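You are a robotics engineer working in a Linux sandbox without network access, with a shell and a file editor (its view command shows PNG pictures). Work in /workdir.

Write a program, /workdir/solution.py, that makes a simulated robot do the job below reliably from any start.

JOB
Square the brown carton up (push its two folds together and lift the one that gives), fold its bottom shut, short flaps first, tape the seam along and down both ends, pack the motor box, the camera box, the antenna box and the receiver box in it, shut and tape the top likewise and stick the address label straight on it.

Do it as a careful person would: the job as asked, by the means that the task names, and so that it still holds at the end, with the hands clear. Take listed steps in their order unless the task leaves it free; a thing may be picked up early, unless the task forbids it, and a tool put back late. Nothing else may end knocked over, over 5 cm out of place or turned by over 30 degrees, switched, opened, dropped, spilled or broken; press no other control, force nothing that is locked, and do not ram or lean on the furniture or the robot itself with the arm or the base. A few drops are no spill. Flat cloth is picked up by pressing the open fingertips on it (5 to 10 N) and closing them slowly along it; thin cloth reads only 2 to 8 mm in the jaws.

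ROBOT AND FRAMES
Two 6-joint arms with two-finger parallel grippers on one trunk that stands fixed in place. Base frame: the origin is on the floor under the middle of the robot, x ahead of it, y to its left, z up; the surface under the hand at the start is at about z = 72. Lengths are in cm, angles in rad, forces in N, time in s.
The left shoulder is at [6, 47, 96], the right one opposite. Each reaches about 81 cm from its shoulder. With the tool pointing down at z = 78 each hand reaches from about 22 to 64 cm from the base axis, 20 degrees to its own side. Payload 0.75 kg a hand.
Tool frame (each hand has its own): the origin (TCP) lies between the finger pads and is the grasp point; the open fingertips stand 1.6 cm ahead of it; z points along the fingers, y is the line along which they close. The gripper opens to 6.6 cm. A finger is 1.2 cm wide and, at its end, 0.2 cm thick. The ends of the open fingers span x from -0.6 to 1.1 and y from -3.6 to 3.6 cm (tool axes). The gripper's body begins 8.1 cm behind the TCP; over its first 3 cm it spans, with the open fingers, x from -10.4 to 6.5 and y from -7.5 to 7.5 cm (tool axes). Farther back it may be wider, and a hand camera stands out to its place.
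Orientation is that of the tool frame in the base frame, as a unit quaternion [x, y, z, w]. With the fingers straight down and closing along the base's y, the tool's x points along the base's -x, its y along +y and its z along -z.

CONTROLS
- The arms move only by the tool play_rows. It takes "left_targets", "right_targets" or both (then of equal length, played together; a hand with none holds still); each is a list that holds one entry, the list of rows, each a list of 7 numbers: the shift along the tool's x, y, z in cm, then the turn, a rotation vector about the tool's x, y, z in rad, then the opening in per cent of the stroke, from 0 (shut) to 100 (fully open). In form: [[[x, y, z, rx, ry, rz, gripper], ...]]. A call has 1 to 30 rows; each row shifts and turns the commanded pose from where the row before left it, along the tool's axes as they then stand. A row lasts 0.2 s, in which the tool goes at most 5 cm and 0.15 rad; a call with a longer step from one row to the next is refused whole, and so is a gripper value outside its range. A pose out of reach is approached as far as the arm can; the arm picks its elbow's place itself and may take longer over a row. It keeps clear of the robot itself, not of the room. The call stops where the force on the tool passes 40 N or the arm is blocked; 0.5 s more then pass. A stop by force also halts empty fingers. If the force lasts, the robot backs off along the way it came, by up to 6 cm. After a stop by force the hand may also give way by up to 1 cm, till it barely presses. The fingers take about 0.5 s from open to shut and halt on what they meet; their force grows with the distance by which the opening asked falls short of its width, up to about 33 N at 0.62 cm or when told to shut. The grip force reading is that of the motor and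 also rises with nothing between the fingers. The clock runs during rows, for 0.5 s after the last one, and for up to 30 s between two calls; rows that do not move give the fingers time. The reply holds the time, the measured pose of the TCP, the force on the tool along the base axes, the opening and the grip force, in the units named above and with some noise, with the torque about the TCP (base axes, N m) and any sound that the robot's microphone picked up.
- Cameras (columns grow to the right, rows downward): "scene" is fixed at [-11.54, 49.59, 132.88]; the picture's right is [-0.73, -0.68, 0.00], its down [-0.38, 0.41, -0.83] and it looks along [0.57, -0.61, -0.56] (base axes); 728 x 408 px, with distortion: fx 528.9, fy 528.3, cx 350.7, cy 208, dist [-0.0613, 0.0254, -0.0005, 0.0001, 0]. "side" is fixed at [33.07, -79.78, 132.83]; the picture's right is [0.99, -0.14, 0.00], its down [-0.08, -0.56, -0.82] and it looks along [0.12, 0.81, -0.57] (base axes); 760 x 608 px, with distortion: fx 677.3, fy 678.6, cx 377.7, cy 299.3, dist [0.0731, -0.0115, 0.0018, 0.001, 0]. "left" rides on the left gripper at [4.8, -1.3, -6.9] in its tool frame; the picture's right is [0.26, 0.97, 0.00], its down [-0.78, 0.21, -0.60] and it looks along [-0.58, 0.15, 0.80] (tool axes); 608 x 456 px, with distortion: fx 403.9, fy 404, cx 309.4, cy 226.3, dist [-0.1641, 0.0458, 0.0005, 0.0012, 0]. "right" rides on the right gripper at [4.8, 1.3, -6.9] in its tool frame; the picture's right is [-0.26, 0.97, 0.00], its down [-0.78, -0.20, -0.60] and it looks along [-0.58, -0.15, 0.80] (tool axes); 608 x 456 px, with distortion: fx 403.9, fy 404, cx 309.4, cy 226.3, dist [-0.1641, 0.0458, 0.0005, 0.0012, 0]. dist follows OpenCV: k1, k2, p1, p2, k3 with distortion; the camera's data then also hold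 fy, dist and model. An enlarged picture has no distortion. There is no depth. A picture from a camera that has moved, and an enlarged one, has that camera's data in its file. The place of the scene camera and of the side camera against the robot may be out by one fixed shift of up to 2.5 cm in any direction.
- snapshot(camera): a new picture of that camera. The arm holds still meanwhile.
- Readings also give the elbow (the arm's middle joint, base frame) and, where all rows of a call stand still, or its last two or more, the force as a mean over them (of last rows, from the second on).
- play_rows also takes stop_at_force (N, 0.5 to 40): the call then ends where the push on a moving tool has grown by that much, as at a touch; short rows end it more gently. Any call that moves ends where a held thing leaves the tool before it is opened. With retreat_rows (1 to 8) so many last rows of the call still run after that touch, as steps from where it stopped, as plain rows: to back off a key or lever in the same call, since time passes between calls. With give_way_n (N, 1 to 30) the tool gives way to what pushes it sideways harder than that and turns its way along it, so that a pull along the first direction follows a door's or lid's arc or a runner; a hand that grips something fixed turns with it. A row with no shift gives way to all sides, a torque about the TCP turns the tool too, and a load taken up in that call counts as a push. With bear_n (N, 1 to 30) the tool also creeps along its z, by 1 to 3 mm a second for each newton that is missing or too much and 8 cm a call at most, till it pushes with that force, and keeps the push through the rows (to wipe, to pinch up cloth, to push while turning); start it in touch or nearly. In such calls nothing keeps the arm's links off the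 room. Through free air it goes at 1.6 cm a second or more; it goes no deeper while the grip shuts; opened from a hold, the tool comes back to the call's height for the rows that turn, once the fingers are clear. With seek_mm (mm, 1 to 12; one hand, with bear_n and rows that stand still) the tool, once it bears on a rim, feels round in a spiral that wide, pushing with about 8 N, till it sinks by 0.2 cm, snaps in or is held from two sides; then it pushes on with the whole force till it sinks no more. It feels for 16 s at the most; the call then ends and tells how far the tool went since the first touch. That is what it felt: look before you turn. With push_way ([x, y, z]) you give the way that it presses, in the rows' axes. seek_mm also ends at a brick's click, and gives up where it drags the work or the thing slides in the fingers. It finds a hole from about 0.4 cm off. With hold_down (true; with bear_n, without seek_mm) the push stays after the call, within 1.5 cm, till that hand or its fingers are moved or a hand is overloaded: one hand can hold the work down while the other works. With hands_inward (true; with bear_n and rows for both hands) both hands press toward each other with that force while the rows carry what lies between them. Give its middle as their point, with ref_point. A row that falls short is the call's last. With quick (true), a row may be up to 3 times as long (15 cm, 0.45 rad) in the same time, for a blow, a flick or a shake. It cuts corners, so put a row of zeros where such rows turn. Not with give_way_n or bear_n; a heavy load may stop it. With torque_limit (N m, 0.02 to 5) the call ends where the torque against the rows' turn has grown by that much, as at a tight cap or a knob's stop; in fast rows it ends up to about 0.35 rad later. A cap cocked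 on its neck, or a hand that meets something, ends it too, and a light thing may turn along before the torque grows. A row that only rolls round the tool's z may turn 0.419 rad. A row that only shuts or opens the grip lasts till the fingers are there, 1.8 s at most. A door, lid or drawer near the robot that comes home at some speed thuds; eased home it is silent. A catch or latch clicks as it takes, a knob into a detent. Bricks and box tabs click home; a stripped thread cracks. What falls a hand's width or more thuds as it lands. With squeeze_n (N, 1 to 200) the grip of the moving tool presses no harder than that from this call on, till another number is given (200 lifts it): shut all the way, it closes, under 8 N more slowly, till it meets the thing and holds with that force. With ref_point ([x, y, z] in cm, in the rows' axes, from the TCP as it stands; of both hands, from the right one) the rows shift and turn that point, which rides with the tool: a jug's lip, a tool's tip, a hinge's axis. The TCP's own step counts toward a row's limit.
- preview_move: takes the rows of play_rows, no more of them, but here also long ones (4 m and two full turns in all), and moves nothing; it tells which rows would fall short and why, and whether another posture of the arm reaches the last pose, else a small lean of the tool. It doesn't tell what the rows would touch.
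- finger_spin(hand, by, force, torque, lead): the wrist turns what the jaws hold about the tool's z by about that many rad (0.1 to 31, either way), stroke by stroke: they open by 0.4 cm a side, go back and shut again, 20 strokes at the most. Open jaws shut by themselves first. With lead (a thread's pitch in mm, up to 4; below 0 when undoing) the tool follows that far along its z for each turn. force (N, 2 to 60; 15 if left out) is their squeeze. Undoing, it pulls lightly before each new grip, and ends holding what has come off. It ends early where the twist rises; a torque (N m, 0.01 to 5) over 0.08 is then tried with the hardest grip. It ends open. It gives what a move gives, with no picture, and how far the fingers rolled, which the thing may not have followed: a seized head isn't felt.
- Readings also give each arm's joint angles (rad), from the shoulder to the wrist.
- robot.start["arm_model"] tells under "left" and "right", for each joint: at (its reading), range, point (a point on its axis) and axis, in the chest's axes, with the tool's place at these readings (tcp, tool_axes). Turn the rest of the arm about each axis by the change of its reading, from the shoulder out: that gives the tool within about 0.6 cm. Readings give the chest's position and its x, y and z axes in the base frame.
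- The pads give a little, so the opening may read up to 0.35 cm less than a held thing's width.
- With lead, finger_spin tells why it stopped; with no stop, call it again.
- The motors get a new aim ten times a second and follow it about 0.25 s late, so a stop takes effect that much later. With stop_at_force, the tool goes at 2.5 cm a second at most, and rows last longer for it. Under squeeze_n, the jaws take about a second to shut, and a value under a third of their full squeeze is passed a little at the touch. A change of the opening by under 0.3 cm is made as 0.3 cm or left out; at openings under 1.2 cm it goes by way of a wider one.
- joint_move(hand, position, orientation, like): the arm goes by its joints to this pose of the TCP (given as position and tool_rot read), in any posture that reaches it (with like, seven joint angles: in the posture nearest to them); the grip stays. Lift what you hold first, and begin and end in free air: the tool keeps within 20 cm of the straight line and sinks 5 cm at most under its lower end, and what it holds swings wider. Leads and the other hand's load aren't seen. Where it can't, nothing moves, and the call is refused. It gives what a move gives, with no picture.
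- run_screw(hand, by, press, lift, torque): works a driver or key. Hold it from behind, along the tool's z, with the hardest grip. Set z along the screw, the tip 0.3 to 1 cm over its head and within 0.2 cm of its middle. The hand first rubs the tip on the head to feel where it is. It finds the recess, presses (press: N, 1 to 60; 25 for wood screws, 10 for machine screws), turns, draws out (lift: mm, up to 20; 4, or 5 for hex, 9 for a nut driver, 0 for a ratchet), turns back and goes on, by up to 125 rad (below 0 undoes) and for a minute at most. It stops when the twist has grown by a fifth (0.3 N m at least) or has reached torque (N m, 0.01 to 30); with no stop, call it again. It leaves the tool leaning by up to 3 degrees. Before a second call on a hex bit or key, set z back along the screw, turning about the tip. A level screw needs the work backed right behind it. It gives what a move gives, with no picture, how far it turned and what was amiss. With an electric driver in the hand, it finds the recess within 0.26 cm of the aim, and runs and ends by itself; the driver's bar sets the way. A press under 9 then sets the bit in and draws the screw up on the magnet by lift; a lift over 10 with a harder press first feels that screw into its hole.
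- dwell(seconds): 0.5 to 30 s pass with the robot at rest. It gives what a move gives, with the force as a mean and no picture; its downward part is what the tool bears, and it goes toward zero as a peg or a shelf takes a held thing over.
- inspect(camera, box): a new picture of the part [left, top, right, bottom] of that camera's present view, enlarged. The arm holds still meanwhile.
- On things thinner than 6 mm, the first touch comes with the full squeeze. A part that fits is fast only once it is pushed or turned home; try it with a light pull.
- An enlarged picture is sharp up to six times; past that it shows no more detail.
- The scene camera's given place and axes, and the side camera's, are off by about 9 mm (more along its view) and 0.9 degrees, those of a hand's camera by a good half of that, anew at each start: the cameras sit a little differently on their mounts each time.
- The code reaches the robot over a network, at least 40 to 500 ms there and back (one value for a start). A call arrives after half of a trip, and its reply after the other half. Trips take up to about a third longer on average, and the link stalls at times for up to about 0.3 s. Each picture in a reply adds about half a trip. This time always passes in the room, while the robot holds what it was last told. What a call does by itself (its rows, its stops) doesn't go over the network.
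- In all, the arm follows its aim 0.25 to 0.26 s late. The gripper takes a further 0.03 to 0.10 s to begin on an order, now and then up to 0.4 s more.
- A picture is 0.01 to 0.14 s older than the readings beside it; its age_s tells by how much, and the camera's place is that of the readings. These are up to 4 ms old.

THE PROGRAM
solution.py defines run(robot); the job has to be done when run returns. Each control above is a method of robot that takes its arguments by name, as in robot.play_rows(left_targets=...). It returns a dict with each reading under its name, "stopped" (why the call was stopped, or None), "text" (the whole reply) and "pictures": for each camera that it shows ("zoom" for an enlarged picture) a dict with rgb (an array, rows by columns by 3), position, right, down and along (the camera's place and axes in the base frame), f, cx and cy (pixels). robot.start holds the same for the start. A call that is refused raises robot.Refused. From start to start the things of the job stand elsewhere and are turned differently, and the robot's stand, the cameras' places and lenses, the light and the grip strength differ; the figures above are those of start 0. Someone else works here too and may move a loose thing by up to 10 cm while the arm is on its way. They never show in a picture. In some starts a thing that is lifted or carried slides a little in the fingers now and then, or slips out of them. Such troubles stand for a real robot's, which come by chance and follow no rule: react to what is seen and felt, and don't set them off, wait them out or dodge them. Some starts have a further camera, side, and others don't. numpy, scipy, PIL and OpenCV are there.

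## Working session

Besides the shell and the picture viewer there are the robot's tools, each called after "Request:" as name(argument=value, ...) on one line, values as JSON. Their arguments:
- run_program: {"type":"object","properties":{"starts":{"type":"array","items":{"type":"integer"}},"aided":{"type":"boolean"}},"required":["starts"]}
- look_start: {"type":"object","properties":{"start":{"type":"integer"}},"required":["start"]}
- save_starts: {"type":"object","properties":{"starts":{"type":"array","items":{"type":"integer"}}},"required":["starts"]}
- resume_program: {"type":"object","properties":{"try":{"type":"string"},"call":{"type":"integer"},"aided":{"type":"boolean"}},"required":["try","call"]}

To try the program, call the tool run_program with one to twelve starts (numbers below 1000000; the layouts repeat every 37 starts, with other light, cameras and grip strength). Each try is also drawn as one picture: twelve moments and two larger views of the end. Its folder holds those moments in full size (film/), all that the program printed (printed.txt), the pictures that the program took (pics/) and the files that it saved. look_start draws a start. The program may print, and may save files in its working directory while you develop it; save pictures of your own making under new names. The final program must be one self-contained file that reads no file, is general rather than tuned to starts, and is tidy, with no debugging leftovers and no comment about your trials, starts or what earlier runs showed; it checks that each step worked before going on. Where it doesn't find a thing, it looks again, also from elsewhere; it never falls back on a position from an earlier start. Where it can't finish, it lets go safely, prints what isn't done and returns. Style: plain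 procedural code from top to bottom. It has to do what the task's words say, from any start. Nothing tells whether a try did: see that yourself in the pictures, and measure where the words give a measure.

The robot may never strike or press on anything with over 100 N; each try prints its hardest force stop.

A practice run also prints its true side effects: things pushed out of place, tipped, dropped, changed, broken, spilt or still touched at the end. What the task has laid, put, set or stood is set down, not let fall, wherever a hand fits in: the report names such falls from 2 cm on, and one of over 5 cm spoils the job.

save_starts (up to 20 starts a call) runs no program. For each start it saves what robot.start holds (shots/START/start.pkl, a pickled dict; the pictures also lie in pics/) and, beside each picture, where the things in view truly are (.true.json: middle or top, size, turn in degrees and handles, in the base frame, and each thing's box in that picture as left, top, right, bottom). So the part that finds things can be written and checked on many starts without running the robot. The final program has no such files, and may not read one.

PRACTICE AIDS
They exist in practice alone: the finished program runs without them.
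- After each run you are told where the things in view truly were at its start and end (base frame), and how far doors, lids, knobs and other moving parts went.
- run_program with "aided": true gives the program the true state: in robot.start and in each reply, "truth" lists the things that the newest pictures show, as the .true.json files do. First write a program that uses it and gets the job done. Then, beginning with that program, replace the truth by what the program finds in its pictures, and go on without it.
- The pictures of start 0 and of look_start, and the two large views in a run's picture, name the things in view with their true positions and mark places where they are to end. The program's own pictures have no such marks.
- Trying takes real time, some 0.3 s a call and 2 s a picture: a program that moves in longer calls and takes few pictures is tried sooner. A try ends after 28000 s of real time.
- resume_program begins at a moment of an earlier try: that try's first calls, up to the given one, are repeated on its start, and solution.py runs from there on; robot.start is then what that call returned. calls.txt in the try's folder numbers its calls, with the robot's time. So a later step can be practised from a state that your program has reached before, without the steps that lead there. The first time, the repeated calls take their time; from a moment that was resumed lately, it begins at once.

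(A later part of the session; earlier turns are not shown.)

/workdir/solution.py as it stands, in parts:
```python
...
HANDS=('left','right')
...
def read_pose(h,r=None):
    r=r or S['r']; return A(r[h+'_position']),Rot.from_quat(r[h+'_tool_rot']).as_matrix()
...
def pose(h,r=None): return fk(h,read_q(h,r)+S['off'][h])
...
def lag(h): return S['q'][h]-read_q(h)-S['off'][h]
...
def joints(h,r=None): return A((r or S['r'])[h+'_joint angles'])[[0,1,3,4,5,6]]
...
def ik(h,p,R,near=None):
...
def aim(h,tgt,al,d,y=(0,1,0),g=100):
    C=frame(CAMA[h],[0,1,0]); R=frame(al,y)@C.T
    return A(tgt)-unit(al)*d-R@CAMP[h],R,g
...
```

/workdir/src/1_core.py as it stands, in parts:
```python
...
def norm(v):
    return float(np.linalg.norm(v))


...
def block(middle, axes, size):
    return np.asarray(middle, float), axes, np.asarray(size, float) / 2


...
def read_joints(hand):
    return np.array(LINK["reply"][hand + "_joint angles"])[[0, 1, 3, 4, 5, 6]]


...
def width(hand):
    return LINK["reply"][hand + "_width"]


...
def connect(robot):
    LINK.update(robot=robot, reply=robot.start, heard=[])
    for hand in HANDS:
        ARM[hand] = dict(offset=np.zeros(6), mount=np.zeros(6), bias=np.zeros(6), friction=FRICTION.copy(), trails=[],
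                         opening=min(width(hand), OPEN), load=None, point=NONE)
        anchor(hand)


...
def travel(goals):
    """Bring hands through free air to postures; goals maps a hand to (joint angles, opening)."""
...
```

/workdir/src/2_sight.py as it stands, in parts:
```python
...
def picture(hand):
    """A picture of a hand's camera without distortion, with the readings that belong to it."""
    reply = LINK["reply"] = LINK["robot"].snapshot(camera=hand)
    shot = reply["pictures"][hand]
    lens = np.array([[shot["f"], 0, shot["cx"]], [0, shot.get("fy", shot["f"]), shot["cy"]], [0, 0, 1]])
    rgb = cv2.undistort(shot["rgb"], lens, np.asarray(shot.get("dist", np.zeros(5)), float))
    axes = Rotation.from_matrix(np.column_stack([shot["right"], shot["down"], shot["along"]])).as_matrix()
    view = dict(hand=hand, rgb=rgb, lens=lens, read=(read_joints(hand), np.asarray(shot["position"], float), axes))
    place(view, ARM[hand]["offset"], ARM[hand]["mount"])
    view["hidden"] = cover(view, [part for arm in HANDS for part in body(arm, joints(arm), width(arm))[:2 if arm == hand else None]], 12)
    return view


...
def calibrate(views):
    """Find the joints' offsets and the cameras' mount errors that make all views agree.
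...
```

```bash
cd /workdir; cat > dev/harness.py <<'E'


# ================= development harness
import pickle, time, traceback
np.set_printoptions(precision=2,suppress=True,linewidth=200)
DEV=dict(T={},n=0,views=[],fresh={},t0=time.time())
JOB=globals().get('JOB',{})
def _note(r):
    DEV['fresh']={t['name']:t for t in r.get('truth') or []}
    for n,t in DEV['fresh'].items(): DEV['T'][n]=dict(t,at=r['time_s'])
class Spy:
    def __init__(s,robot): s.robot=robot; s.start=robot.start; s.Refused=robot.Refused; _note(robot.start)
    def __getattr__(s,name):
        f=getattr(s.robot,name)
        def g(**k):
            DEV['n']+=1; r=f(**k); _note(r)
            for l in r['text'].split('\n'):
                if l.startswith('heard'): print('     ',r['time_s'],l[:90])
            if r.get('stopped'): print('     ',r['time_s'],'STOP',r['stopped'])
            return r
        return g
_picture=picture
def picture(hand):
    v=_picture(hand)
    d={k:x for k,x in v.items() if k in('hand','lens','read','eye','axes')}
    d.update(jpg=cv2.imencode('.png',v['rgb'])[1],hid=np.packbits(v['hidden']),truth=dict(DEV['T']),fresh=list(DEV['fresh']),t=LINK['reply']['time_s'],n=DEV['n'],
             q={h:read_joints(h) for h in HANDS},w={h:width(h) for h in HANDS},cal={h:(ARM[h]['offset'],ARM[h]['mount']) for h in HANDS},tag=DEV.get('tag'),job={k:x for k,x in JOB.items()})
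    pickle.dump(d,open('view_%04d.pkl'%DEV['n'],'wb'))
    return v
def checkpoint(name):
    pickle.dump(dict(ARM=ARM,WORLD=WORLD,JOB=JOB,reply={k:v for k,v in LINK['reply'].items() if k!='pictures'},n=DEV['n'],T=DEV['T']),open(f'ck_{name}.pkl','wb'))
    print(f'CHECKPOINT {name} call {DEV["n"]} t={LINK["reply"]["time_s"]} real={time.time()-DEV["t0"]:.0f}')
def restore(robot,path):
    c=pickle.load(open('/workdir/runs/'+path,'rb')); ARM.update(c['ARM']); WORLD.update(c['WORLD']); JOB.update(c['JOB']); DEV.update(n=c['n'],T=c['T'])
    LINK.update(robot=Spy(robot),reply=c['reply'],heard=[])
def show(tag,*hs):
    r=LINK['reply']
    for h in hs or HANDS:
        p=pose(h)[0]; print(f"   {tag} t={r['time_s']} {h[0]} p={p.round(1)} p-aim={p-aim(h)[0]} lag={(lag(h)*1000).round().astype(int)} F={np.round(r[h+'_contact_force'])} w={width(h)}")
def spy(cam='scene'):
    LINK['robot'].snapshot(camera=cam)
def angles():
    T=DEV['T']; ab={'left':'L','right':'R','front':'F','back':'B','bottom':'b','top':'t','wall':'W','flap':''}; now=LINK['reply']['time_s']
    c=T.get('brown carton',{})
    print('   carton',c.get('centre'),c.get('yaw'),c.get('tilt'),' '.join(''.join(ab[w] for w in n.split()[2:])+('=%g' if t['at']>=now-0.5 else '~%g')%t['now'] for n,t in sorted(T.items()) if 'now' in t and n.startswith('brown')))
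def run(robot):
    try: main(robot)
    except Exception: traceback.print_exc(file=__import__('sys').stdout)
    print('END t',LINK['reply']['time_s'],'calls',DEV['n'],'real %.0f'%(time.time()-DEV['t0']))
E
cat > dev/mk <<'E'
#!/bin/bash
cd /workdir; (for f in src/[0-9]*.py; do cat $f; done; if [ -n "$1" ]; then cat dev/harness.py "$@"; fi) > solution.py; python3 -c "import ast;ast.parse(open('solution.py').read())"; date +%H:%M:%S
E
chmod +x dev/mk
cat > src/3_find.py <<'E'
# ---------------------------------------------------------------- the first look round

SURVEY = {
    "left": [(0.78, 0.15, 1.3, 0.42, 1.1, 1.03), (0.77, 0.53, 0.82, 0.11, 1.68, 0.44), (0.65, 0.6, 1.08, 0.06, 1.23, -0.9),
             (0.86, 0.19, 1.18, -0.58, 1.79, -1.64), (0.99, 0.34, 1.65, -1.13, 1.08, -0.97), (0.91, 0.19, 1.77, -0.53, 0.74, -0.89),
             (-0.03, 0.02, 1.83, 0.98, 1.67, 0.28), (-0.45, 0.14, 2.23, 1.61, 1.62, 0.32)],
    "right": [(0.82, 0.2, 1.48, -0.1, 1.56, 1.27), (0.21, 0.03, 1.75, 0.89, 1.37, 1.0), (-0.14, 0.06, 1.6, 1.15, 1.26, 1.27),
              (-0.36, 0.51, 1.62, 1.42, 1.83, 0.97), (-0.44, 0.07, 1.52, 0.26, 2.0, -0.37), (0.16, 0.02, 2.07, 0.86, 1.04, -0.89),
              (0.74, 0.12, 1.47, -0.1, 1.21, -0.61), (0.64, 0.59, 0.84, 0.22, 1.54, -0.29)]}


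def survey():
    WORLD["unseen"] = [block((50, 0, TABLE), np.eye(3), (80, 200, 22)), block((80, 0, TABLE), np.eye(3), (36, 200, 56))]
    views = []
    for postures in zip(*SURVEY.values()):
        travel({hand: (np.array(q), OPEN) for hand, q in zip(HANDS, postures)})
        views += [picture(hand) for hand in HANDS]
    return views


E
sed -i 's/else None\]\], 12)/else None]], 18)/' src/2_sight.py; grep -n '18)' src/2_sight.py
cat > dev/m1.py <<'E'
def main(robot):
    connect(Spy(robot))
    spy('scene')
    views=survey(); show('end')
    for h in HANDS: print(h,ARM[h]['bias'],ARM[h]['friction']*1000)
    checkpoint('survey')
    t=time.process_time(); P=calibrate(views); print('cal',time.process_time()-t,None if P is None else len(P))
    for h in HANDS: print(h,np.degrees(ARM[h]['offset']),ARM[h]['mount'][:3],np.degrees(ARM[h]['mount'][3:]))
E
cat > dev/mock.py <<'E'
#!/usr/bin/env python3
"kinematic dry run of solution.py: mock.py START [ck.pkl]"
import sys,os,runpy,pickle,json,glob,copy,numpy as np
from scipy.spatial.transform import Rotation as Rot
sys.path.insert(0,'/workdir/dev'); import lib1 as L
s=sys.argv[1]; os.makedirs('/tmp/mock',exist_ok=True); os.chdir('/tmp/mock')
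class Refused(Exception): pass
class Robot:
    Refused=Refused
    def __init__(s_):
        s_.start=pickle.load(open(f'/workdir/shots/{s}/start.pkl','rb'))
        s_.r={k:v for k,v in s_.start.items() if k not in('pictures','truth')}; s_.r['pictures']={}; s_.r['text']=''; s_.n=0
        if len(sys.argv)>2: s_.r=pickle.load(open('/workdir/runs/'+sys.argv[2],'rb'))['reply']; s_.r.pop('truth',0)
        s_.P={h:L.read_pose(h,s_.r) for h in L.HANDS}
    def play_rows(s_,**kw):
        r=s_.r=copy.deepcopy(s_.r); s_.n+=1; r['stopped']=None
        for h in L.HANDS:
            rows=kw.get(h+'_targets')
            if not rows: continue
            p,R=s_.P[h]; q=L.joints(h,r); assert len(rows[0])<=30
            for x in rows[0]:
                x=np.array(x); assert np.linalg.norm(x[:3])<=5 and np.linalg.norm(x[3:6])<=0.15,x
                p=p+R@x[:3]; R=R@Rot.from_rotvec(x[3:6]).as_matrix(); q2=L.ik(h,p,R,q)
                if q2 is None: print('MOCK: out of reach',h,p); continue
                if np.abs(q2-q).max()>0.45: print('MOCK: joint jump',h,q,q2)
                q=q2
            s_.P[h]=(p,R); r[h+'_position']=list(p); r[h+'_tool_rot']=list(Rot.from_matrix(R).as_quat()); r[h+'_joint angles']=list(np.insert(q,2,0)); r[h+'_width']=x[6]*.066
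            n=len(rows[0])
        r['time_s']=round(r['time_s']+0.2*n+0.7,1); return r
    def snapshot(s_,camera): return dict(s_.r,pictures={camera:s_.start['pictures'].get(camera)})
    def dwell(s_,seconds): return s_.r
R=Robot(); runpy.run_path('/workdir/solution.py')['run'](R); print('MOCK OK',R.n,'calls',R.r['time_s'],'s')
E
dev/mk dev/m1.py; time python3 dev/mock.py 18;  python3 dev/mock.py 32 | tail -3
```

```text
16:    view["hidden"] = cover(view, [part for arm in HANDS for part in body(arm, joints(arm), width(arm))[:2 if arm == hand else None]], 18)
02:35:33
   end t=27.6 l p=[ 43.2  41.1 104.5] p-aim=[ 0.03  0.03 -0.21] lag=[ 1 -4 -3 -2  2 -1] F=[-1.  1. -0.] w=6.6000000000000005
   end t=27.6 r p=[ 47.3 -10.4 100.9] p-aim=[ 0.04  0.03 -0.13] lag=[ 1 -5  4 -2 -2 -1] F=[ 1.  1. -0.] w=6.6000000000000005
left [ 0. -0. -0. -0.  0. -0.] [0.6 4.6 3.8 1.6 2.  1.2]
right [ 0.  0.  0. -0. -0.  0.] [0.6 4.6 3.8 1.6 2.  1.2]
CHECKPOINT survey call 25 t=27.6 real=1
cal 4.578946223 None
left [0. 0. 0. 0. 0. 0.] [0. 0. 0.] [0. 0. 0.]
right [0. 0. 0. 0. 0. 0.] [0. 0. 0.] [0. 0. 0.]
END t 27.6 calls 25 real 4
MOCK OK 8 calls 27.6 s
right [0. 0. 0. 0. 0. 0.] [0. 0. 0.] [0. 0. 0.]
END t 27.2 calls 25 real 5
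MOCK OK 8 calls 27.2 s
real	0m4.725s
user	0m4.994s
sys	0m0.852s
```

Request:
run_program(starts=[0,1,2,3,4,5,6,7,8,9,10,11], aided=true)

```text
start 0: the program ran to its end; ended at 0 s after 1 calls; force stops 0; side effects: none; picture: runs/051_start0/film.png
truly, at the start (base frame, cm): brown carton middle [44.3, -10.8, 72.2], turned -108.0 degrees; motor box middle [37.4, 23.9, 74.0], turned 157.0 degrees; brown carton inside top [40.1, -9.4, 79.8], turned -108.0 degrees; camera box middle [31.3, 6.9, 73.8], turned 117.0 degrees; antenna box middle [46.6, 22.0, 73.4], turned -79.0 degrees; receiver box middle [41.0, 9.2, 73.2], turned 88.0 degrees; address label middle [56.1, 13.2, 79.5], turned -66.0 degrees; label feeder middle [59.6, 14.8, 75.7], turned -66.0 degrees; brown carton left bottom flap middle [37.3, -4.9, 72.8], turned to 0.0 degrees (shut 90.0, open 0.0); brown carton back bottom flap middle [31.3, -22.4, 73.1], turned to 0.0 degrees (shut 90.0, open 0.0); brown carton front bottom flap middle [35.9, -8.1, 72.2], turned to 0.0 degrees (shut 90.0, open 0.0); brown carton back wall middle [39.8, -25.1, 73.1], turned to 178.0 degrees (shut 90.0, open 0.0); brown carton right bottom flap middle [30.6, -25.8, 72.4], turned to -0.0 degrees (shut 90.0, open 0.0); brown carton left wall middle [45.4, -7.5, 72.8], turned to 2.0 degrees (shut 90.0, open 0.0); brown carton right wall middle [38.7, -28.4, 72.4], turned to 2.0 degrees (shut 90.0, open 0.0); brown carton back top flap middle [48.2, -27.8, 73.1], turned to 0.0 degrees (shut 90.0, open 0.0)
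truly, at the end (base frame, cm): brown carton middle [44.3, -10.8, 72.2], turned -108.0 degrees; motor box middle [37.4, 23.9, 74.0], turned 157.0 degrees; brown carton inside top [40.1, -9.4, 79.8], turned -108.0 degrees; camera box middle [31.3, 6.9, 73.8], turned 117.0 degrees; antenna box middle [46.6, 22.0, 73.4], turned -79.0 degrees; receiver box middle [41.0, 9.2, 73.2], turned 88.0 degrees; address label middle [56.1, 13.2, 79.5], turned -66.0 degrees; label feeder middle [59.6, 14.8, 75.7], turned -66.0 degrees; brown carton left bottom flap middle [37.3, -4.9, 72.8], turned to 0.0 degrees (shut 90.0, open 0.0); brown carton back bottom flap middle [31.3, -22.4, 73.1], turned to 0.0 degrees (shut 90.0, open 0.0); brown carton front bottom flap middle [35.9, -8.1, 72.2], turned to 0.0 degrees (shut 90.0, open 0.0); brown carton back wall middle [39.8, -25.1, 73.1], turned to 178.0 degrees (shut 90.0, open 0.0); brown carton right bottom flap middle [30.6, -25.8, 72.4], turned to -0.0 degrees (shut 90.0, open 0.0); brown carton left wall middle [45.4, -7.5, 72.8], turned to 2.0 degrees (shut 90.0, open 0.0); brown carton right wall middle [38.7, -28.4, 72.4], turned to 2.0 degrees (shut 90.0, open 0.0); brown carton back top flap middle [48.2, -27.8, 73.1], turned to 0.0 degrees (shut 90.0, open 0.0)
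truly, parts that move: brown carton left bottom flap turns from 90 (shut) to 0 (open) degrees: 0 at the start, 0 to 0 on the way, 0 at the end; brown carton back bottom flap turns from 90 (shut) to 0 (open) degrees: 0 at the start, 0 to 0 on the way, 0 at the end; brown carton front bottom flap turns from 90 (shut) to 0 (open) degrees: 0 at the start, 0 to 0 on the way, 0 at the end; brown carton back wall turns from 90 (shut) to 0 (open) degrees: 178 at the start, 178 to 178 on the way, 178 at the end; brown carton right bottom flap turns from 90 (shut) to 0 (open) degrees: -0 at the start, -0 to -0 on the way, -0 at the end; brown carton left wall turns from 90 (shut) to 0 (open) degrees: 2 at the start, 2 to 2 on the way, 2 at the end; brown carton right wall turns from 90 (shut) to 0 (open) degrees: 2 at the start, 2 to 2 on the way, 2 at the end; brown carton back top flap turns from 90 (shut) to 0 (open) degrees: 0 at the start, 0 to 0 on the way, 0 at the end
Traceback (most recent call last):
  File "solution.py", line 669, in run
    try: main(robot)
         ~~~~^^^^^^^
  File "solution.py", line 674, in main
    spy('scene')
    ~~~^^^^^^^^^
  File "solution.py", line 663, in spy
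    LINK['robot'].snapshot(camera=cam)
    ~~~~~~~~~~~~~~~~~~~~~~^^^^^^^^^^^^
  File "solution.py", line 638, in g
    DEV['n']+=1; r=f(**k); _note(r)
                           ~~~~~^^^
  File "solution.py", line 632, in _note
    for n,t in DEV['fresh'].items(): DEV['T'][n]=dict(t,at=r['time_s'])
                                                           ~^^^^^^^^^^
KeyError: 'time_s'
END t 0.0 calls 1 real 1

start 1: the program ran to its end; ended at 0 s after 1 calls; force stops 0; side effects: none; picture: runs/051_start1/film.png
truly, at the start (base frame, cm): brown carton middle [46.5, -6.5, 72.2], turned -90.0 degrees; motor box middle [34.1, 19.4, 74.0], turned 47.0 degrees; brown carton inside top [42.0, -6.5, 79.8], turned -90.0 degrees; camera box middle [34.8, 11.1, 73.8], turned 24.0 degrees; antenna box middle [46.1, 22.4, 73.4], turned 35.0 degrees; receiver box middle [49.9, 8.8, 73.2], turned -102.0 degrees; address label middle [56.8, 22.0, 79.5], turned -90.0 degrees; brown carton front bottom flap middle [37.6, -6.5, 72.2], turned to 0.0 degrees (shut 90.0, open 0.0); brown carton left bottom flap middle [38.0, -3.0, 72.8], turned to 0.0 degrees (shut 90.0, open 0.0); brown carton back bottom flap middle [37.6, -21.5, 73.1], turned to 0.0 degrees (shut 90.0, open 0.0); brown carton left wall middle [46.5, -3.0, 72.8], turned to 2.0 degrees (shut 90.0, open 0.0); brown carton right bottom flap middle [38.0, -25.0, 72.4], turned to -0.0 degrees (shut 90.0, open 0.0); brown carton back wall middle [46.5, -21.5, 73.1], turned to 178.0 degrees (shut 90.0, open 0.0); brown carton right wall middle [46.5, -25.0, 72.4], turned to 2.0 degrees (shut 90.0, open 0.0); brown carton left top flap middle [55.0, -3.0, 72.8], turned to 0.0 degrees (shut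 90.0, open 0.0); brown carton front top flap middle [55.4, -6.5, 72.2], turned to 0.0 degrees (shut 90.0, open 0.0)
truly, at the end (base frame, cm): brown carton middle [46.5, -6.5, 72.2], turned -90.0 degrees; motor box middle [34.1, 19.4, 74.0], turned 47.0 degrees; brown carton inside top [42.0, -6.5, 79.8], turned -90.0 degrees; camera box middle [34.8, 11.1, 73.8], turned 24.0 degrees; antenna box middle [46.1, 22.4, 73.4], turned 35.0 degrees; receiver box middle [49.9, 8.8, 73.2], turned -102.0 degrees; address label middle [56.8, 22.0, 79.5], turned -90.0 degrees; brown carton front bottom flap middle [37.6, -6.5, 72.2], turned to 0.0 degrees (shut 90.0, open 0.0); brown carton left bottom flap middle [38.0, -3.0, 72.8], turned to 0.0 degrees (shut 90.0, open 0.0); brown carton back bottom flap middle [37.6, -21.5, 73.1], turned to 0.0 degrees (shut 90.0, open 0.0); brown carton left wall middle [46.5, -3.0, 72.8], turned to 2.0 degrees (shut 90.0, open 0.0); brown carton right bottom flap middle [38.0, -25.0, 72.4], turned to -0.0 degrees (shut 90.0, open 0.0); brown carton back wall middle [46.5, -21.5, 73.1], turned to 178.0 degrees (shut 90.0, open 0.0); brown carton right wall middle [46.5, -25.0, 72.4], turned to 2.0 degrees (shut 90.0, open 0.0); brown carton left top flap middle [55.0, -3.0, 72.8], turned to 0.0 degrees (shut 90.0, open 0.0); brown carton front top flap middle [55.4, -6.5, 72.2], turned to 0.0 degrees (shut 90.0, open 0.0)
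truly, parts that move: brown carton front bottom flap turns from 90 (shut) to 0 (open) degrees: 0 at the start, 0 to 0 on the way, 0 at the end; brown carton left bottom flap turns from 90 (shut) to 0 (open) degrees: 0 at the start, 0 to 0 on the way, 0 at the end; brown carton back bottom flap turns from 90 (shut) to 0 (open) degrees: 0 at the start, 0 to 0 on the way, 0 at the end; brown carton left wall turns from 90 (shut) to 0 (open) degrees: 2 at the start, 2 to 2 on the way, 2 at the end; brown carton right bottom flap turns from 90 (shut) to 0 (open) degrees: -0 at the start, -0 to -0 on the way, -0 at the end; brown carton back wall turns from 90 (shut) to 0 (open) degrees: 178 at the start, 178 to 178 on the way, 178 at the end; brown carton right wall turns from 90 (shut) to 0 (open) degrees: 2 at the start, 2 to 2 on the way, 2 at the end; brown carton left top flap turns from 90 (shut) to 0 (open) degrees: 0 at the start, 0 to 0 on the way, 0 at the end
Traceback (most recent call last):
  File "solution.py", line 669, in run
    try: main(robot)
         ~~~~^^^^^^^
  File "solution.py", line 674, in main
    spy('scene')
    ~~~^^^^^^^^^
  File "solution.py", line 663, in spy
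    LINK['robot'].snapshot(camera=cam)
    ~~~~~~~~~~~~~~~~~~~~~~^^^^^^^^^^^^
  File "solution.py", line 638, in g
    DEV['n']+=1; r=f(**k); _note(r)
                           ~~~~~^^^
  File "solution.py", line 632, in _note
    for n,t in DEV['fresh'].items(): DEV['T'][n]=dict(t,at=r['time_s'])
                                                           ~^^^^^^^^^^
KeyError: 'time_s'
END t 0.0 calls 1 real 1

start 2: the program ran to its end; ended at 0 s after 1 calls; force stops 0; side effects: none; picture: runs/051_start2/film.png
truly, at the start (base frame, cm): brown carton middle [41.5, -11.5, 72.2], turned -90.0 degrees; motor box middle [30.5, 19.5, 74.0], turned -86.0 degrees; brown carton inside top [37.0, -11.5, 79.8], turned -90.0 degrees; camera box middle [28.0, 12.7, 73.8], turned 6.0 degrees; antenna box middle [42.2, 23.3, 73.4], turned 20.0 degrees; receiver box middle [47.1, 4.9, 73.2], turned 104.0 degrees; address label middle [51.8, 17.0, 79.5], turned -90.0 degrees; brown carton left wall middle [41.5, -8.0, 72.8], turned to 2.0 degrees (shut 90.0, open 0.0); brown carton left bottom flap middle [33.0, -8.0, 72.8], turned to 0.0 degrees (shut 90.0, open 0.0); brown carton front bottom flap middle [32.6, -11.5, 72.2], turned to 0.0 degrees (shut 90.0, open 0.0); brown carton left top flap middle [50.0, -8.0, 72.8], turned to 0.0 degrees (shut 90.0, open 0.0); brown carton front top flap middle [50.4, -11.5, 72.2], turned to 0.0 degrees (shut 90.0, open 0.0); label feeder middle [55.6, 17.0, 75.7], turned -90.0 degrees; brown carton back wall middle [41.5, -26.5, 73.1], turned to 178.0 degrees (shut 90.0, open 0.0); brown carton back bottom flap middle [32.6, -26.5, 73.1], turned to 0.0 degrees (shut 90.0, open 0.0); brown carton back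 top flap middle [50.4, -26.5, 73.1], turned to 0.0 degrees (shut 90.0, open 0.0)
truly, at the end (base frame, cm): brown carton middle [41.5, -11.5, 72.2], turned -90.0 degrees; motor box middle [30.5, 19.5, 74.0], turned -86.0 degrees; brown carton inside top [37.0, -11.5, 79.8], turned -90.0 degrees; camera box middle [28.0, 12.7, 73.8], turned 6.0 degrees; antenna box middle [42.2, 23.3, 73.4], turned 20.0 degrees; receiver box middle [47.1, 4.9, 73.2], turned 104.0 degrees; address label middle [51.8, 17.0, 79.5], turned -90.0 degrees; brown carton left wall middle [41.5, -8.0, 72.8], turned to 2.0 degrees (shut 90.0, open 0.0); brown carton left bottom flap middle [33.0, -8.0, 72.8], turned to 0.0 degrees (shut 90.0, open 0.0); brown carton front bottom flap middle [32.6, -11.5, 72.2], turned to 0.0 degrees (shut 90.0, open 0.0); brown carton left top flap middle [50.0, -8.0, 72.8], turned to 0.0 degrees (shut 90.0, open 0.0); brown carton front top flap middle [50.4, -11.5, 72.2], turned to 0.0 degrees (shut 90.0, open 0.0); label feeder middle [55.6, 17.0, 75.7], turned -90.0 degrees; brown carton back wall middle [41.5, -26.5, 73.1], turned to 178.0 degrees (shut 90.0, open 0.0); brown carton back bottom flap middle [32.6, -26.5, 73.1], turned to 0.0 degrees (shut 90.0, open 0.0); brown carton back top flap middle [50.4, -26.5, 73.1], turned to 0.0 degrees (shut 90.0, open 0.0)
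truly, parts that move: brown carton left wall turns from 90 (shut) to 0 (open) degrees: 2 at the start, 2 to 2 on the way, 2 at the end; brown carton left bottom flap turns from 90 (shut) to 0 (open) degrees: 0 at the start, 0 to 0 on the way, 0 at the end; brown carton front bottom flap turns from 90 (shut) to 0 (open) degrees: 0 at the start, 0 to 0 on the way, 0 at the end; brown carton left top flap turns from 90 (shut) to 0 (open) degrees: 0 at the start, 0 to 0 on the way, 0 at the end; brown carton front top flap turns from 90 (shut) to 0 (open) degrees: 0 at the start, 0 to 0 on the way, 0 at the end; brown carton back wall turns from 90 (shut) to 0 (open) degrees: 178 at the start, 178 to 178 on the way, 178 at the end; brown carton back bottom flap turns from 90 (shut) to 0 (open) degrees: 0 at the start, 0 to 0 on the way, 0 at the end; brown carton back top flap turns from 90 (shut) to 0 (open) degrees: 0 at the start, 0 to 0 on the way, 0 at the end
Traceback (most recent call last):
  File "solution.py", line 669, in run
    try: main(robot)
         ~~~~^^^^^^^
  File "solution.py", line 674, in main
    spy('scene')
    ~~~^^^^^^^^^
  File "solution.py", line 663, in spy
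    LINK['robot'].snapshot(camera=cam)
    ~~~~~~~~~~~~~~~~~~~~~~^^^^^^^^^^^^
  File "solution.py", line 638, in g
    DEV['n']+=1; r=f(**k); _note(r)
                           ~~~~~^^^
  File "solution.py", line 632, in _note
    for n,t in DEV['fresh'].items(): DEV['T'][n]=dict(t,at=r['time_s'])
                                                           ~^^^^^^^^^^
KeyError: 'time_s'
END t 0.0 calls 1 real 1

start 3: the program ran to its end; ended at 0 s after 1 calls; force stops 0; side effects: none; picture: runs/051_start3/film.png
truly, at the start (base frame, cm): brown carton middle [35.5, -13.5, 72.2], turned -95.0 degrees; motor box middle [30.8, 10.7, 74.0], turned 15.0 degrees; brown carton inside top [31.1, -13.1, 79.8], turned -95.0 degrees; camera box middle [51.9, 1.7, 73.8], turned -99.0 degrees; antenna box middle [41.3, 14.1, 73.4], turned 163.0 degrees; receiver box middle [42.1, 3.7, 73.2], turned 32.0 degrees; address label middle [53.4, 19.4, 79.5], turned -91.0 degrees; label feeder middle [57.2, 19.3, 75.7], turned -91.0 degrees; brown carton left wall middle [35.8, -10.0, 72.8], turned to 2.0 degrees (shut 90.0, open 0.0); brown carton left bottom flap middle [27.4, -9.2, 72.8], turned to 0.0 degrees (shut 90.0, open 0.0); brown carton front bottom flap middle [26.7, -12.7, 72.2], turned to 0.0 degrees (shut 90.0, open 0.0); brown carton back wall middle [34.2, -28.4, 73.1], turned to 178.0 degrees (shut 90.0, open 0.0); brown carton back bottom flap middle [25.4, -27.6, 73.1], turned to 0.0 degrees (shut 90.0, open 0.0); brown carton left top flap middle [44.3, -10.7, 72.8], turned to 0.0 degrees (shut 90.0, open 0.0); brown carton front top flap middle [44.4, -14.2, 72.2], turned to 0.0 degrees (shut 90.0, open 0.0); brown carton back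 top flap middle [43.1, -29.2, 73.1], turned to 0.0 degrees (shut 90.0, open 0.0)
truly, at the end (base frame, cm): brown carton middle [35.5, -13.5, 72.2], turned -95.0 degrees; motor box middle [30.8, 10.7, 74.0], turned 15.0 degrees; brown carton inside top [31.1, -13.1, 79.8], turned -95.0 degrees; camera box middle [51.9, 1.7, 73.8], turned -99.0 degrees; antenna box middle [41.3, 14.1, 73.4], turned 163.0 degrees; receiver box middle [42.1, 3.7, 73.2], turned 32.0 degrees; address label middle [53.4, 19.4, 79.5], turned -91.0 degrees; label feeder middle [57.2, 19.3, 75.7], turned -91.0 degrees; brown carton left wall middle [35.8, -10.0, 72.8], turned to 2.0 degrees (shut 90.0, open 0.0); brown carton left bottom flap middle [27.4, -9.2, 72.8], turned to 0.0 degrees (shut 90.0, open 0.0); brown carton front bottom flap middle [26.7, -12.7, 72.2], turned to 0.0 degrees (shut 90.0, open 0.0); brown carton back wall middle [34.2, -28.4, 73.1], turned to 178.0 degrees (shut 90.0, open 0.0); brown carton back bottom flap middle [25.4, -27.6, 73.1], turned to 0.0 degrees (shut 90.0, open 0.0); brown carton left top flap middle [44.3, -10.7, 72.8], turned to 0.0 degrees (shut 90.0, open 0.0); brown carton front top flap middle [44.4, -14.2, 72.2], turned to 0.0 degrees (shut 90.0, open 0.0); brown carton back top flap middle [43.1, -29.2, 73.1], turned to 0.0 degrees (shut 90.0, open 0.0)
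truly, parts that move: brown carton left wall turns from 90 (shut) to 0 (open) degrees: 2 at the start, 2 to 2 on the way, 2 at the end; brown carton left bottom flap turns from 90 (shut) to 0 (open) degrees: 0 at the start, 0 to 0 on the way, 0 at the end; brown carton front bottom flap turns from 90 (shut) to 0 (open) degrees: 0 at the start, 0 to 0 on the way, 0 at the end; brown carton back wall turns from 90 (shut) to 0 (open) degrees: 178 at the start, 178 to 178 on the way, 178 at the end; brown carton back bottom flap turns from 90 (shut) to 0 (open) degrees: 0 at the start, 0 to 0 on the way, 0 at the end; brown carton left top flap turns from 90 (shut) to 0 (open) degrees: 0 at the start, 0 to 0 on the way, 0 at the end; brown carton front top flap turns from 90 (shut) to 0 (open) degrees: 0 at the start, 0 to 0 on the way, 0 at the end; brown carton back top flap turns from 90 (shut) to 0 (open) degrees: 0 at the start, 0 to 0 on the way, 0 at the end
Traceback (most recent call last):
  File "solution.py", line 669, in run
    try: main(robot)
         ~~~~^^^^^^^
  File "solution.py", line 674, in main
    spy('scene')
    ~~~^^^^^^^^^
  File "solution.py", line 663, in spy
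    LINK['robot'].snapshot(camera=cam)
    ~~~~~~~~~~~~~~~~~~~~~~^^^^^^^^^^^^
  File "solution.py", line 638, in g
    DEV['n']+=1; r=f(**k); _note(r)
                           ~~~~~^^^
  File "solution.py", line 632, in _note
    for n,t in DEV['fresh'].items(): DEV['T'][n]=dict(t,at=r['time_s'])
                                                           ~^^^^^^^^^^
KeyError: 'time_s'
END t 0.0 calls 1 real 1

start 4: the program ran to its end; ended at 0 s after 1 calls; force stops 0; side effects: none; picture: runs/051_start4/film.png
truly, at the start (base frame, cm): brown carton middle [46.4, -12.7, 72.2], turned -101.0 degrees; motor box middle [39.7, 24.0, 74.0], turned 100.0 degrees; brown carton inside top [42.0, -11.8, 79.8], turned -101.0 degrees; camera box middle [63.7, 9.4, 73.8], turned 94.0 degrees; antenna box middle [54.6, 8.3, 73.4], turned -168.0 degrees; receiver box middle [42.2, 11.5, 73.2], turned 96.0 degrees; address label middle [59.5, 24.2, 79.5], turned -91.0 degrees; brown carton front bottom flap middle [37.7, -11.0, 72.2], turned to 0.0 degrees (shut 90.0, open 0.0); brown carton back bottom flap middle [34.8, -25.7, 73.1], turned to 0.0 degrees (shut 90.0, open 0.0); brown carton left bottom flap middle [38.7, -7.6, 72.8], turned to 0.0 degrees (shut 90.0, open 0.0); brown carton right bottom flap middle [34.5, -29.2, 72.4], turned to -0.0 degrees (shut 90.0, open 0.0); brown carton back wall middle [43.5, -27.4, 73.1], turned to 178.0 degrees (shut 90.0, open 0.0); brown carton left wall middle [47.1, -9.3, 72.8], turned to 2.0 degrees (shut 90.0, open 0.0); label feeder middle [63.3, 24.1, 75.7], turned -91.0 degrees; brown carton right wall middle [42.8, -30.9, 72.4], turned to 2.0 degrees (shut 90.0, open 0.0); brown carton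 left top flap middle [55.4, -10.9, 72.8], turned to 0.0 degrees (shut 90.0, open 0.0)
truly, at the end (base frame, cm): brown carton middle [46.4, -12.7, 72.2], turned -101.0 degrees; motor box middle [39.7, 24.0, 74.0], turned 100.0 degrees; brown carton inside top [42.0, -11.8, 79.8], turned -101.0 degrees; camera box middle [63.7, 9.4, 73.8], turned 94.0 degrees; antenna box middle [54.6, 8.3, 73.4], turned -168.0 degrees; receiver box middle [42.2, 11.5, 73.2], turned 96.0 degrees; address label middle [59.5, 24.2, 79.5], turned -91.0 degrees; brown carton front bottom flap middle [37.7, -11.0, 72.2], turned to 0.0 degrees (shut 90.0, open 0.0); brown carton back bottom flap middle [34.8, -25.7, 73.1], turned to 0.0 degrees (shut 90.0, open 0.0); brown carton left bottom flap middle [38.7, -7.6, 72.8], turned to 0.0 degrees (shut 90.0, open 0.0); brown carton right bottom flap middle [34.5, -29.2, 72.4], turned to -0.0 degrees (shut 90.0, open 0.0); brown carton back wall middle [43.5, -27.4, 73.1], turned to 178.0 degrees (shut 90.0, open 0.0); brown carton left wall middle [47.1, -9.3, 72.8], turned to 2.0 degrees (shut 90.0, open 0.0); label feeder middle [63.3, 24.1, 75.7], turned -91.0 degrees; brown carton right wall middle [42.8, -30.9, 72.4], turned to 2.0 degrees (shut 90.0, open 0.0); brown carton left top flap middle [55.4, -10.9, 72.8], turned to 0.0 degrees (shut 90.0, open 0.0)
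truly, parts that move: brown carton front bottom flap turns from 90 (shut) to 0 (open) degrees: 0 at the start, 0 to 0 on the way, 0 at the end; brown carton back bottom flap turns from 90 (shut) to 0 (open) degrees: 0 at the start, 0 to 0 on the way, 0 at the end; brown carton left bottom flap turns from 90 (shut) to 0 (open) degrees: 0 at the start, 0 to 0 on the way, 0 at the end; brown carton right bottom flap turns from 90 (shut) to 0 (open) degrees: -0 at the start, -0 to -0 on the way, -0 at the end; brown carton back wall turns from 90 (shut) to 0 (open) degrees: 178 at the start, 178 to 178 on the way, 178 at the end; brown carton left wall turns from 90 (shut) to 0 (open) degrees: 2 at the start, 2 to 2 on the way, 2 at the end; brown carton right wall turns from 90 (shut) to 0 (open) degrees: 2 at the start, 2 to 2 on the way, 2 at the end; brown carton left top flap turns from 90 (shut) to 0 (open) degrees: 0 at the start, 0 to 0 on the way, 0 at the end
Traceback (most recent call last):
  File "solution.py", line 669, in run
    try: main(robot)
         ~~~~^^^^^^^
  File "solution.py", line 674, in main
    spy('scene')
    ~~~^^^^^^^^^
  File "solution.py", line 663, in spy
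    LINK['robot'].snapshot(camera=cam)
    ~~~~~~~~~~~~~~~~~~~~~~^^^^^^^^^^^^
  File "solution.py", line 638, in g
    DEV['n']+=1; r=f(**k); _note(r)
                           ~~~~~^^^
  File "solution.py", line 632, in _note
    for n,t in DEV['fresh'].items(): DEV['T'][n]=dict(t,at=r['time_s'])
                                                           ~^^^^^^^^^^
KeyError: 'time_s'
END t 0.0 calls 1 real 1

start 5: the program ran to its end; ended at 1 s after 1 calls; force stops 0; side effects: none; picture: runs/051_start5/film.png
truly, at the start (base frame, cm): motor box middle [30.5, 15.8, 74.0], turned 39.0 degrees; brown carton inside top [45.1, -13.2, 79.8], turned -109.0 degrees; camera box middle [29.2, -1.0, 73.8], turned 134.0 degrees; antenna box middle [36.1, 7.7, 73.4], turned 168.0 degrees; receiver box middle [49.4, 8.2, 73.2], turned -25.0 degrees; address label middle [60.1, 8.6, 79.5], turned -108.0 degrees; brown carton back bottom flap middle [35.9, -25.9, 73.1], turned to 0.0 degrees (shut 90.0, open 0.0); brown carton back wall middle [44.3, -28.8, 73.1], turned to 178.0 degrees (shut 90.0, open 0.0); brown carton right bottom flap middle [35.2, -29.3, 72.4], turned to -0.0 degrees (shut 90.0, open 0.0); brown carton front bottom flap middle [40.9, -11.7, 72.2], turned to 0.0 degrees (shut 90.0, open 0.0); brown carton left bottom flap middle [42.4, -8.5, 72.8], turned to 0.0 degrees (shut 90.0, open 0.0); brown carton back top flap middle [52.7, -31.8, 73.1], turned to 0.0 degrees (shut 90.0, open 0.0); brown carton left wall middle [50.5, -11.4, 72.8], turned to 2.0 degrees (shut 90.0, open 0.0); brown carton front top flap middle [57.7, -17.6, 72.2], turned to 0.0 degrees (shut 90.0, open 0.0); brown carton left top flap middle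 [58.5, -14.2, 72.8], turned to 0.0 degrees (shut 90.0, open 0.0); carton leaflet middle [76.5, -29.9, 85.3], turned -91.0 degrees
truly, at the end (base frame, cm): motor box middle [30.5, 15.8, 74.0], turned 39.0 degrees; brown carton inside top [45.1, -13.2, 79.8], turned -109.0 degrees; camera box middle [29.2, -1.0, 73.8], turned 134.0 degrees; antenna box middle [36.1, 7.7, 73.4], turned 168.0 degrees; receiver box middle [49.4, 8.2, 73.2], turned -25.0 degrees; address label middle [60.1, 8.6, 79.5], turned -108.0 degrees; brown carton back bottom flap middle [35.9, -25.9, 73.1], turned to 0.0 degrees (shut 90.0, open 0.0); brown carton back wall middle [44.3, -28.8, 73.1], turned to 178.0 degrees (shut 90.0, open 0.0); brown carton right bottom flap middle [35.2, -29.3, 72.4], turned to -0.0 degrees (shut 90.0, open 0.0); brown carton front bottom flap middle [40.9, -11.7, 72.2], turned to 0.0 degrees (shut 90.0, open 0.0); brown carton left bottom flap middle [42.4, -8.5, 72.8], turned to 0.0 degrees (shut 90.0, open 0.0); brown carton back top flap middle [52.7, -31.8, 73.1], turned to 0.0 degrees (shut 90.0, open 0.0); brown carton left wall middle [50.5, -11.4, 72.8], turned to 2.0 degrees (shut 90.0, open 0.0); brown carton front top flap middle [57.7, -17.6, 72.2], turned to 0.0 degrees (shut 90.0, open 0.0); brown carton left top flap middle [58.5, -14.2, 72.8], turned to 0.0 degrees (shut 90.0, open 0.0); carton leaflet middle [76.5, -29.9, 85.3], turned -91.0 degrees
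truly, parts that move: brown carton back bottom flap turns from 90 (shut) to 0 (open) degrees: 0 at the start, 0 to 0 on the way, 0 at the end; brown carton back wall turns from 90 (shut) to 0 (open) degrees: 178 at the start, 178 to 178 on the way, 178 at the end; brown carton right bottom flap turns from 90 (shut) to 0 (open) degrees: -0 at the start, -0 to -0 on the way, -0 at the end; brown carton front bottom flap turns from 90 (shut) to 0 (open) degrees: 0 at the start, 0 to 0 on the way, 0 at the end; brown carton left bottom flap turns from 90 (shut) to 0 (open) degrees: 0 at the start, 0 to 0 on the way, 0 at the end; brown carton back top flap turns from 90 (shut) to 0 (open) degrees: 0 at the start, 0 to 0 on the way, 0 at the end; brown carton left wall turns from 90 (shut) to 0 (open) degrees: 2 at the start, 2 to 2 on the way, 2 at the end; brown carton front top flap turns from 90 (shut) to 0 (open) degrees: 0 at the start, 0 to 0 on the way, 0 at the end
Traceback (most recent call last):
  File "solution.py", line 669, in run
    try: main(robot)
         ~~~~^^^^^^^
  File "solution.py", line 674, in main
    spy('scene')
    ~~~^^^^^^^^^
  File "solution.py", line 663, in spy
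    LINK['robot'].snapshot(camera=cam)
    ~~~~~~~~~~~~~~~~~~~~~~^^^^^^^^^^^^
  File "solution.py", line 638, in g
    DEV['n']+=1; r=f(**k); _note(r)
                           ~~~~~^^^
  File "solution.py", line 632, in _note
    for n,t in DEV['fresh'].items(): DEV['T'][n]=dict(t,at=r['time_s'])
                                                           ~^^^^^^^^^^
KeyError: 'time_s'
END t 0.0 calls 1 real 1

start 6: the program ran to its end; ended at 0 s after 1 calls; force stops 0; side effects: none; picture: runs/051_start6/film.png
truly, at the start (base frame, cm): brown carton middle [40.4, -7.2, 72.2], turned -54.0 degrees; motor box middle [33.6, 22.9, 74.0], turned -8.0 degrees; brown carton inside top [36.8, -9.8, 79.8], turned -54.0 degrees; camera box middle [36.2, 12.9, 73.8], turned 126.0 degrees; antenna box middle [47.3, 23.4, 73.4], turned -162.0 degrees; receiver box middle [51.4, 13.0, 73.2], turned -38.0 degrees; address label middle [61.7, 19.1, 79.5], turned -112.0 degrees; brown carton left bottom flap middle [31.5, -9.3, 72.8], turned to 0.0 degrees (shut 90.0, open 0.0); brown carton front bottom flap middle [33.2, -12.4, 72.2], turned to 0.0 degrees (shut 90.0, open 0.0); brown carton left wall middle [38.4, -4.3, 72.8], turned to 2.0 degrees (shut 90.0, open 0.0); brown carton back bottom flap middle [42.0, -24.5, 73.1], turned to 0.0 degrees (shut 90.0, open 0.0); brown carton back wall middle [49.2, -19.3, 73.1], turned to 178.0 degrees (shut 90.0, open 0.0); brown carton left top flap middle [45.2, 0.6, 72.8], turned to 0.0 degrees (shut 90.0, open 0.0); brown carton front top flap middle [47.6, -2.0, 72.2], turned to 0.0 degrees (shut 90.0, open 0.0); brown carton right bottom flap middle [44.4, -27.1, 72.4], turned to -0.0 degrees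 (shut 90.0, open 0.0); brown carton right wall middle [51.3, -22.2, 72.4], turned to 2.0 degrees (shut 90.0, open 0.0)
truly, at the end (base frame, cm): brown carton middle [40.4, -7.2, 72.2], turned -54.0 degrees; motor box middle [33.6, 22.9, 74.0], turned -8.0 degrees; brown carton inside top [36.8, -9.8, 79.8], turned -54.0 degrees; camera box middle [36.2, 12.9, 73.8], turned 126.0 degrees; antenna box middle [47.3, 23.4, 73.4], turned -162.0 degrees; receiver box middle [51.4, 13.0, 73.2], turned -38.0 degrees; address label middle [61.7, 19.1, 79.5], turned -112.0 degrees; brown carton left bottom flap middle [31.5, -9.3, 72.8], turned to 0.0 degrees (shut 90.0, open 0.0); brown carton front bottom flap middle [33.2, -12.4, 72.2], turned to 0.0 degrees (shut 90.0, open 0.0); brown carton left wall middle [38.4, -4.3, 72.8], turned to 2.0 degrees (shut 90.0, open 0.0); brown carton back bottom flap middle [42.0, -24.5, 73.1], turned to 0.0 degrees (shut 90.0, open 0.0); brown carton back wall middle [49.2, -19.3, 73.1], turned to 178.0 degrees (shut 90.0, open 0.0); brown carton left top flap middle [45.2, 0.6, 72.8], turned to 0.0 degrees (shut 90.0, open 0.0); brown carton front top flap middle [47.6, -2.0, 72.2], turned to 0.0 degrees (shut 90.0, open 0.0); brown carton right bottom flap middle [44.4, -27.1, 72.4], turned to -0.0 degrees (shut 90.0, open 0.0); brown carton right wall middle [51.3, -22.2, 72.4], turned to 2.0 degrees (shut 90.0, open 0.0)
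truly, parts that move: brown carton left bottom flap turns from 90 (shut) to 0 (open) degrees: 0 at the start, 0 to 0 on the way, 0 at the end; brown carton front bottom flap turns from 90 (shut) to 0 (open) degrees: 0 at the start, 0 to 0 on the way, 0 at the end; brown carton left wall turns from 90 (shut) to 0 (open) degrees: 2 at the start, 2 to 2 on the way, 2 at the end; brown carton back bottom flap turns from 90 (shut) to 0 (open) degrees: 0 at the start, 0 to 0 on the way, 0 at the end; brown carton back wall turns from 90 (shut) to 0 (open) degrees: 178 at the start, 178 to 178 on the way, 178 at the end; brown carton left top flap turns from 90 (shut) to 0 (open) degrees: 0 at the start, 0 to 0 on the way, 0 at the end; brown carton front top flap turns from 90 (shut) to 0 (open) degrees: 0 at the start, 0 to 0 on the way, 0 at the end; brown carton right bottom flap turns from 90 (shut) to 0 (open) degrees: -0 at the start, -0 to -0 on the way, -0 at the end
Traceback (most recent call last):
  File "solution.py", line 669, in run
    try: main(robot)
         ~~~~^^^^^^^
  File "solution.py", line 674, in main
    spy('scene')
    ~~~^^^^^^^^^
  File "solution.py", line 663, in spy
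    LINK['robot'].snapshot(camera=cam)
    ~~~~~~~~~~~~~~~~~~~~~~^^^^^^^^^^^^
  File "solution.py", line 638, in g
    DEV['n']+=1; r=f(**k); _note(r)
                           ~~~~~^^^
  File "solution.py", line 632, in _note
    for n,t in DEV['fresh'].items(): DEV['T'][n]=dict(t,at=r['time_s'])
                                                           ~^^^^^^^^^^
KeyError: 'time_s'
END t 0.0 calls 1 real 1

start 7: the program ran to its end; ended at 0 s after 1 calls; force stops 0; side effects: none; picture: runs/051_start7/film.png
truly, at the start (base frame, cm): brown carton middle [40.9, -16.5, 72.2], turned -96.0 degrees; motor box middle [34.8, 14.1, 74.0], turned -10.0 degrees; brown carton inside top [36.4, -16.0, 79.8], turned -96.0 degrees; camera box middle [32.8, 5.3, 73.8], turned -105.0 degrees; antenna box middle [41.9, 11.6, 73.4], turned -84.0 degrees; receiver box middle [43.7, 1.3, 73.2], turned 127.0 degrees; address label middle [53.3, 11.5, 79.5], turned -90.0 degrees; brown carton back wall middle [39.2, -31.4, 73.1], turned to 178.0 degrees (shut 90.0, open 0.0); brown carton left wall middle [41.3, -13.0, 72.8], turned to 2.0 degrees (shut 90.0, open 0.0); brown carton back top flap middle [48.1, -32.3, 73.1], turned to 0.0 degrees (shut 90.0, open 0.0); brown carton back bottom flap middle [30.4, -30.4, 73.1], turned to 0.0 degrees (shut 90.0, open 0.0); brown carton front top flap middle [49.7, -17.4, 72.2], turned to 0.0 degrees (shut 90.0, open 0.0); brown carton front bottom flap middle [32.0, -15.5, 72.2], turned to 0.0 degrees (shut 90.0, open 0.0); brown carton right wall middle [38.8, -34.9, 72.4], turned to 2.0 degrees (shut 90.0, open 0.0); brown carton left top flap middle [49.7, -13.9, 72.8], turned to 0.0 degrees (shut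 90.0, open 0.0); brown carton left bottom flap middle [32.8, -12.0, 72.8], turned to 0.0 degrees (shut 90.0, open 0.0)
truly, at the end (base frame, cm): brown carton middle [40.9, -16.5, 72.2], turned -96.0 degrees; motor box middle [34.8, 14.1, 74.0], turned -10.0 degrees; brown carton inside top [36.4, -16.0, 79.8], turned -96.0 degrees; camera box middle [32.8, 5.3, 73.8], turned -105.0 degrees; antenna box middle [41.9, 11.6, 73.4], turned -84.0 degrees; receiver box middle [43.7, 1.3, 73.2], turned 127.0 degrees; address label middle [53.3, 11.5, 79.5], turned -90.0 degrees; brown carton back wall middle [39.2, -31.4, 73.1], turned to 178.0 degrees (shut 90.0, open 0.0); brown carton left wall middle [41.3, -13.0, 72.8], turned to 2.0 degrees (shut 90.0, open 0.0); brown carton back top flap middle [48.1, -32.3, 73.1], turned to 0.0 degrees (shut 90.0, open 0.0); brown carton back bottom flap middle [30.4, -30.4, 73.1], turned to 0.0 degrees (shut 90.0, open 0.0); brown carton front top flap middle [49.7, -17.4, 72.2], turned to 0.0 degrees (shut 90.0, open 0.0); brown carton front bottom flap middle [32.0, -15.5, 72.2], turned to 0.0 degrees (shut 90.0, open 0.0); brown carton right wall middle [38.8, -34.9, 72.4], turned to 2.0 degrees (shut 90.0, open 0.0); brown carton left top flap middle [49.7, -13.9, 72.8], turned to 0.0 degrees (shut 90.0, open 0.0); brown carton left bottom flap middle [32.8, -12.0, 72.8], turned to 0.0 degrees (shut 90.0, open 0.0)
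truly, parts that move: brown carton back wall turns from 90 (shut) to 0 (open) degrees: 178 at the start, 178 to 178 on the way, 178 at the end; brown carton left wall turns from 90 (shut) to 0 (open) degrees: 2 at the start, 2 to 2 on the way, 2 at the end; brown carton back top flap turns from 90 (shut) to 0 (open) degrees: 0 at the start, 0 to 0 on the way, 0 at the end; brown carton back bottom flap turns from 90 (shut) to 0 (open) degrees: 0 at the start, 0 to 0 on the way, 0 at the end; brown carton front top flap turns from 90 (shut) to 0 (open) degrees: 0 at the start, 0 to 0 on the way, 0 at the end; brown carton front bottom flap turns from 90 (shut) to 0 (open) degrees: 0 at the start, 0 to 0 on the way, 0 at the end; brown carton right wall turns from 90 (shut) to 0 (open) degrees: 2 at the start, 2 to 2 on the way, 2 at the end; brown carton left top flap turns from 90 (shut) to 0 (open) degrees: 0 at the start, 0 to 0 on the way, 0 at the end
Traceback (most recent call last):
  File "solution.py", line 669, in run
    try: main(robot)
         ~~~~^^^^^^^
  File "solution.py", line 674, in main
    spy('scene')
    ~~~^^^^^^^^^
  File "solution.py", line 663, in spy
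    LINK['robot'].snapshot(camera=cam)
    ~~~~~~~~~~~~~~~~~~~~~~^^^^^^^^^^^^
  File "solution.py", line 638, in g
    DEV['n']+=1; r=f(**k); _note(r)
                           ~~~~~^^^
  File "solution.py", line 632, in _note
    for n,t in DEV['fresh'].items(): DEV['T'][n]=dict(t,at=r['time_s'])
                                                           ~^^^^^^^^^^
KeyError: 'time_s'
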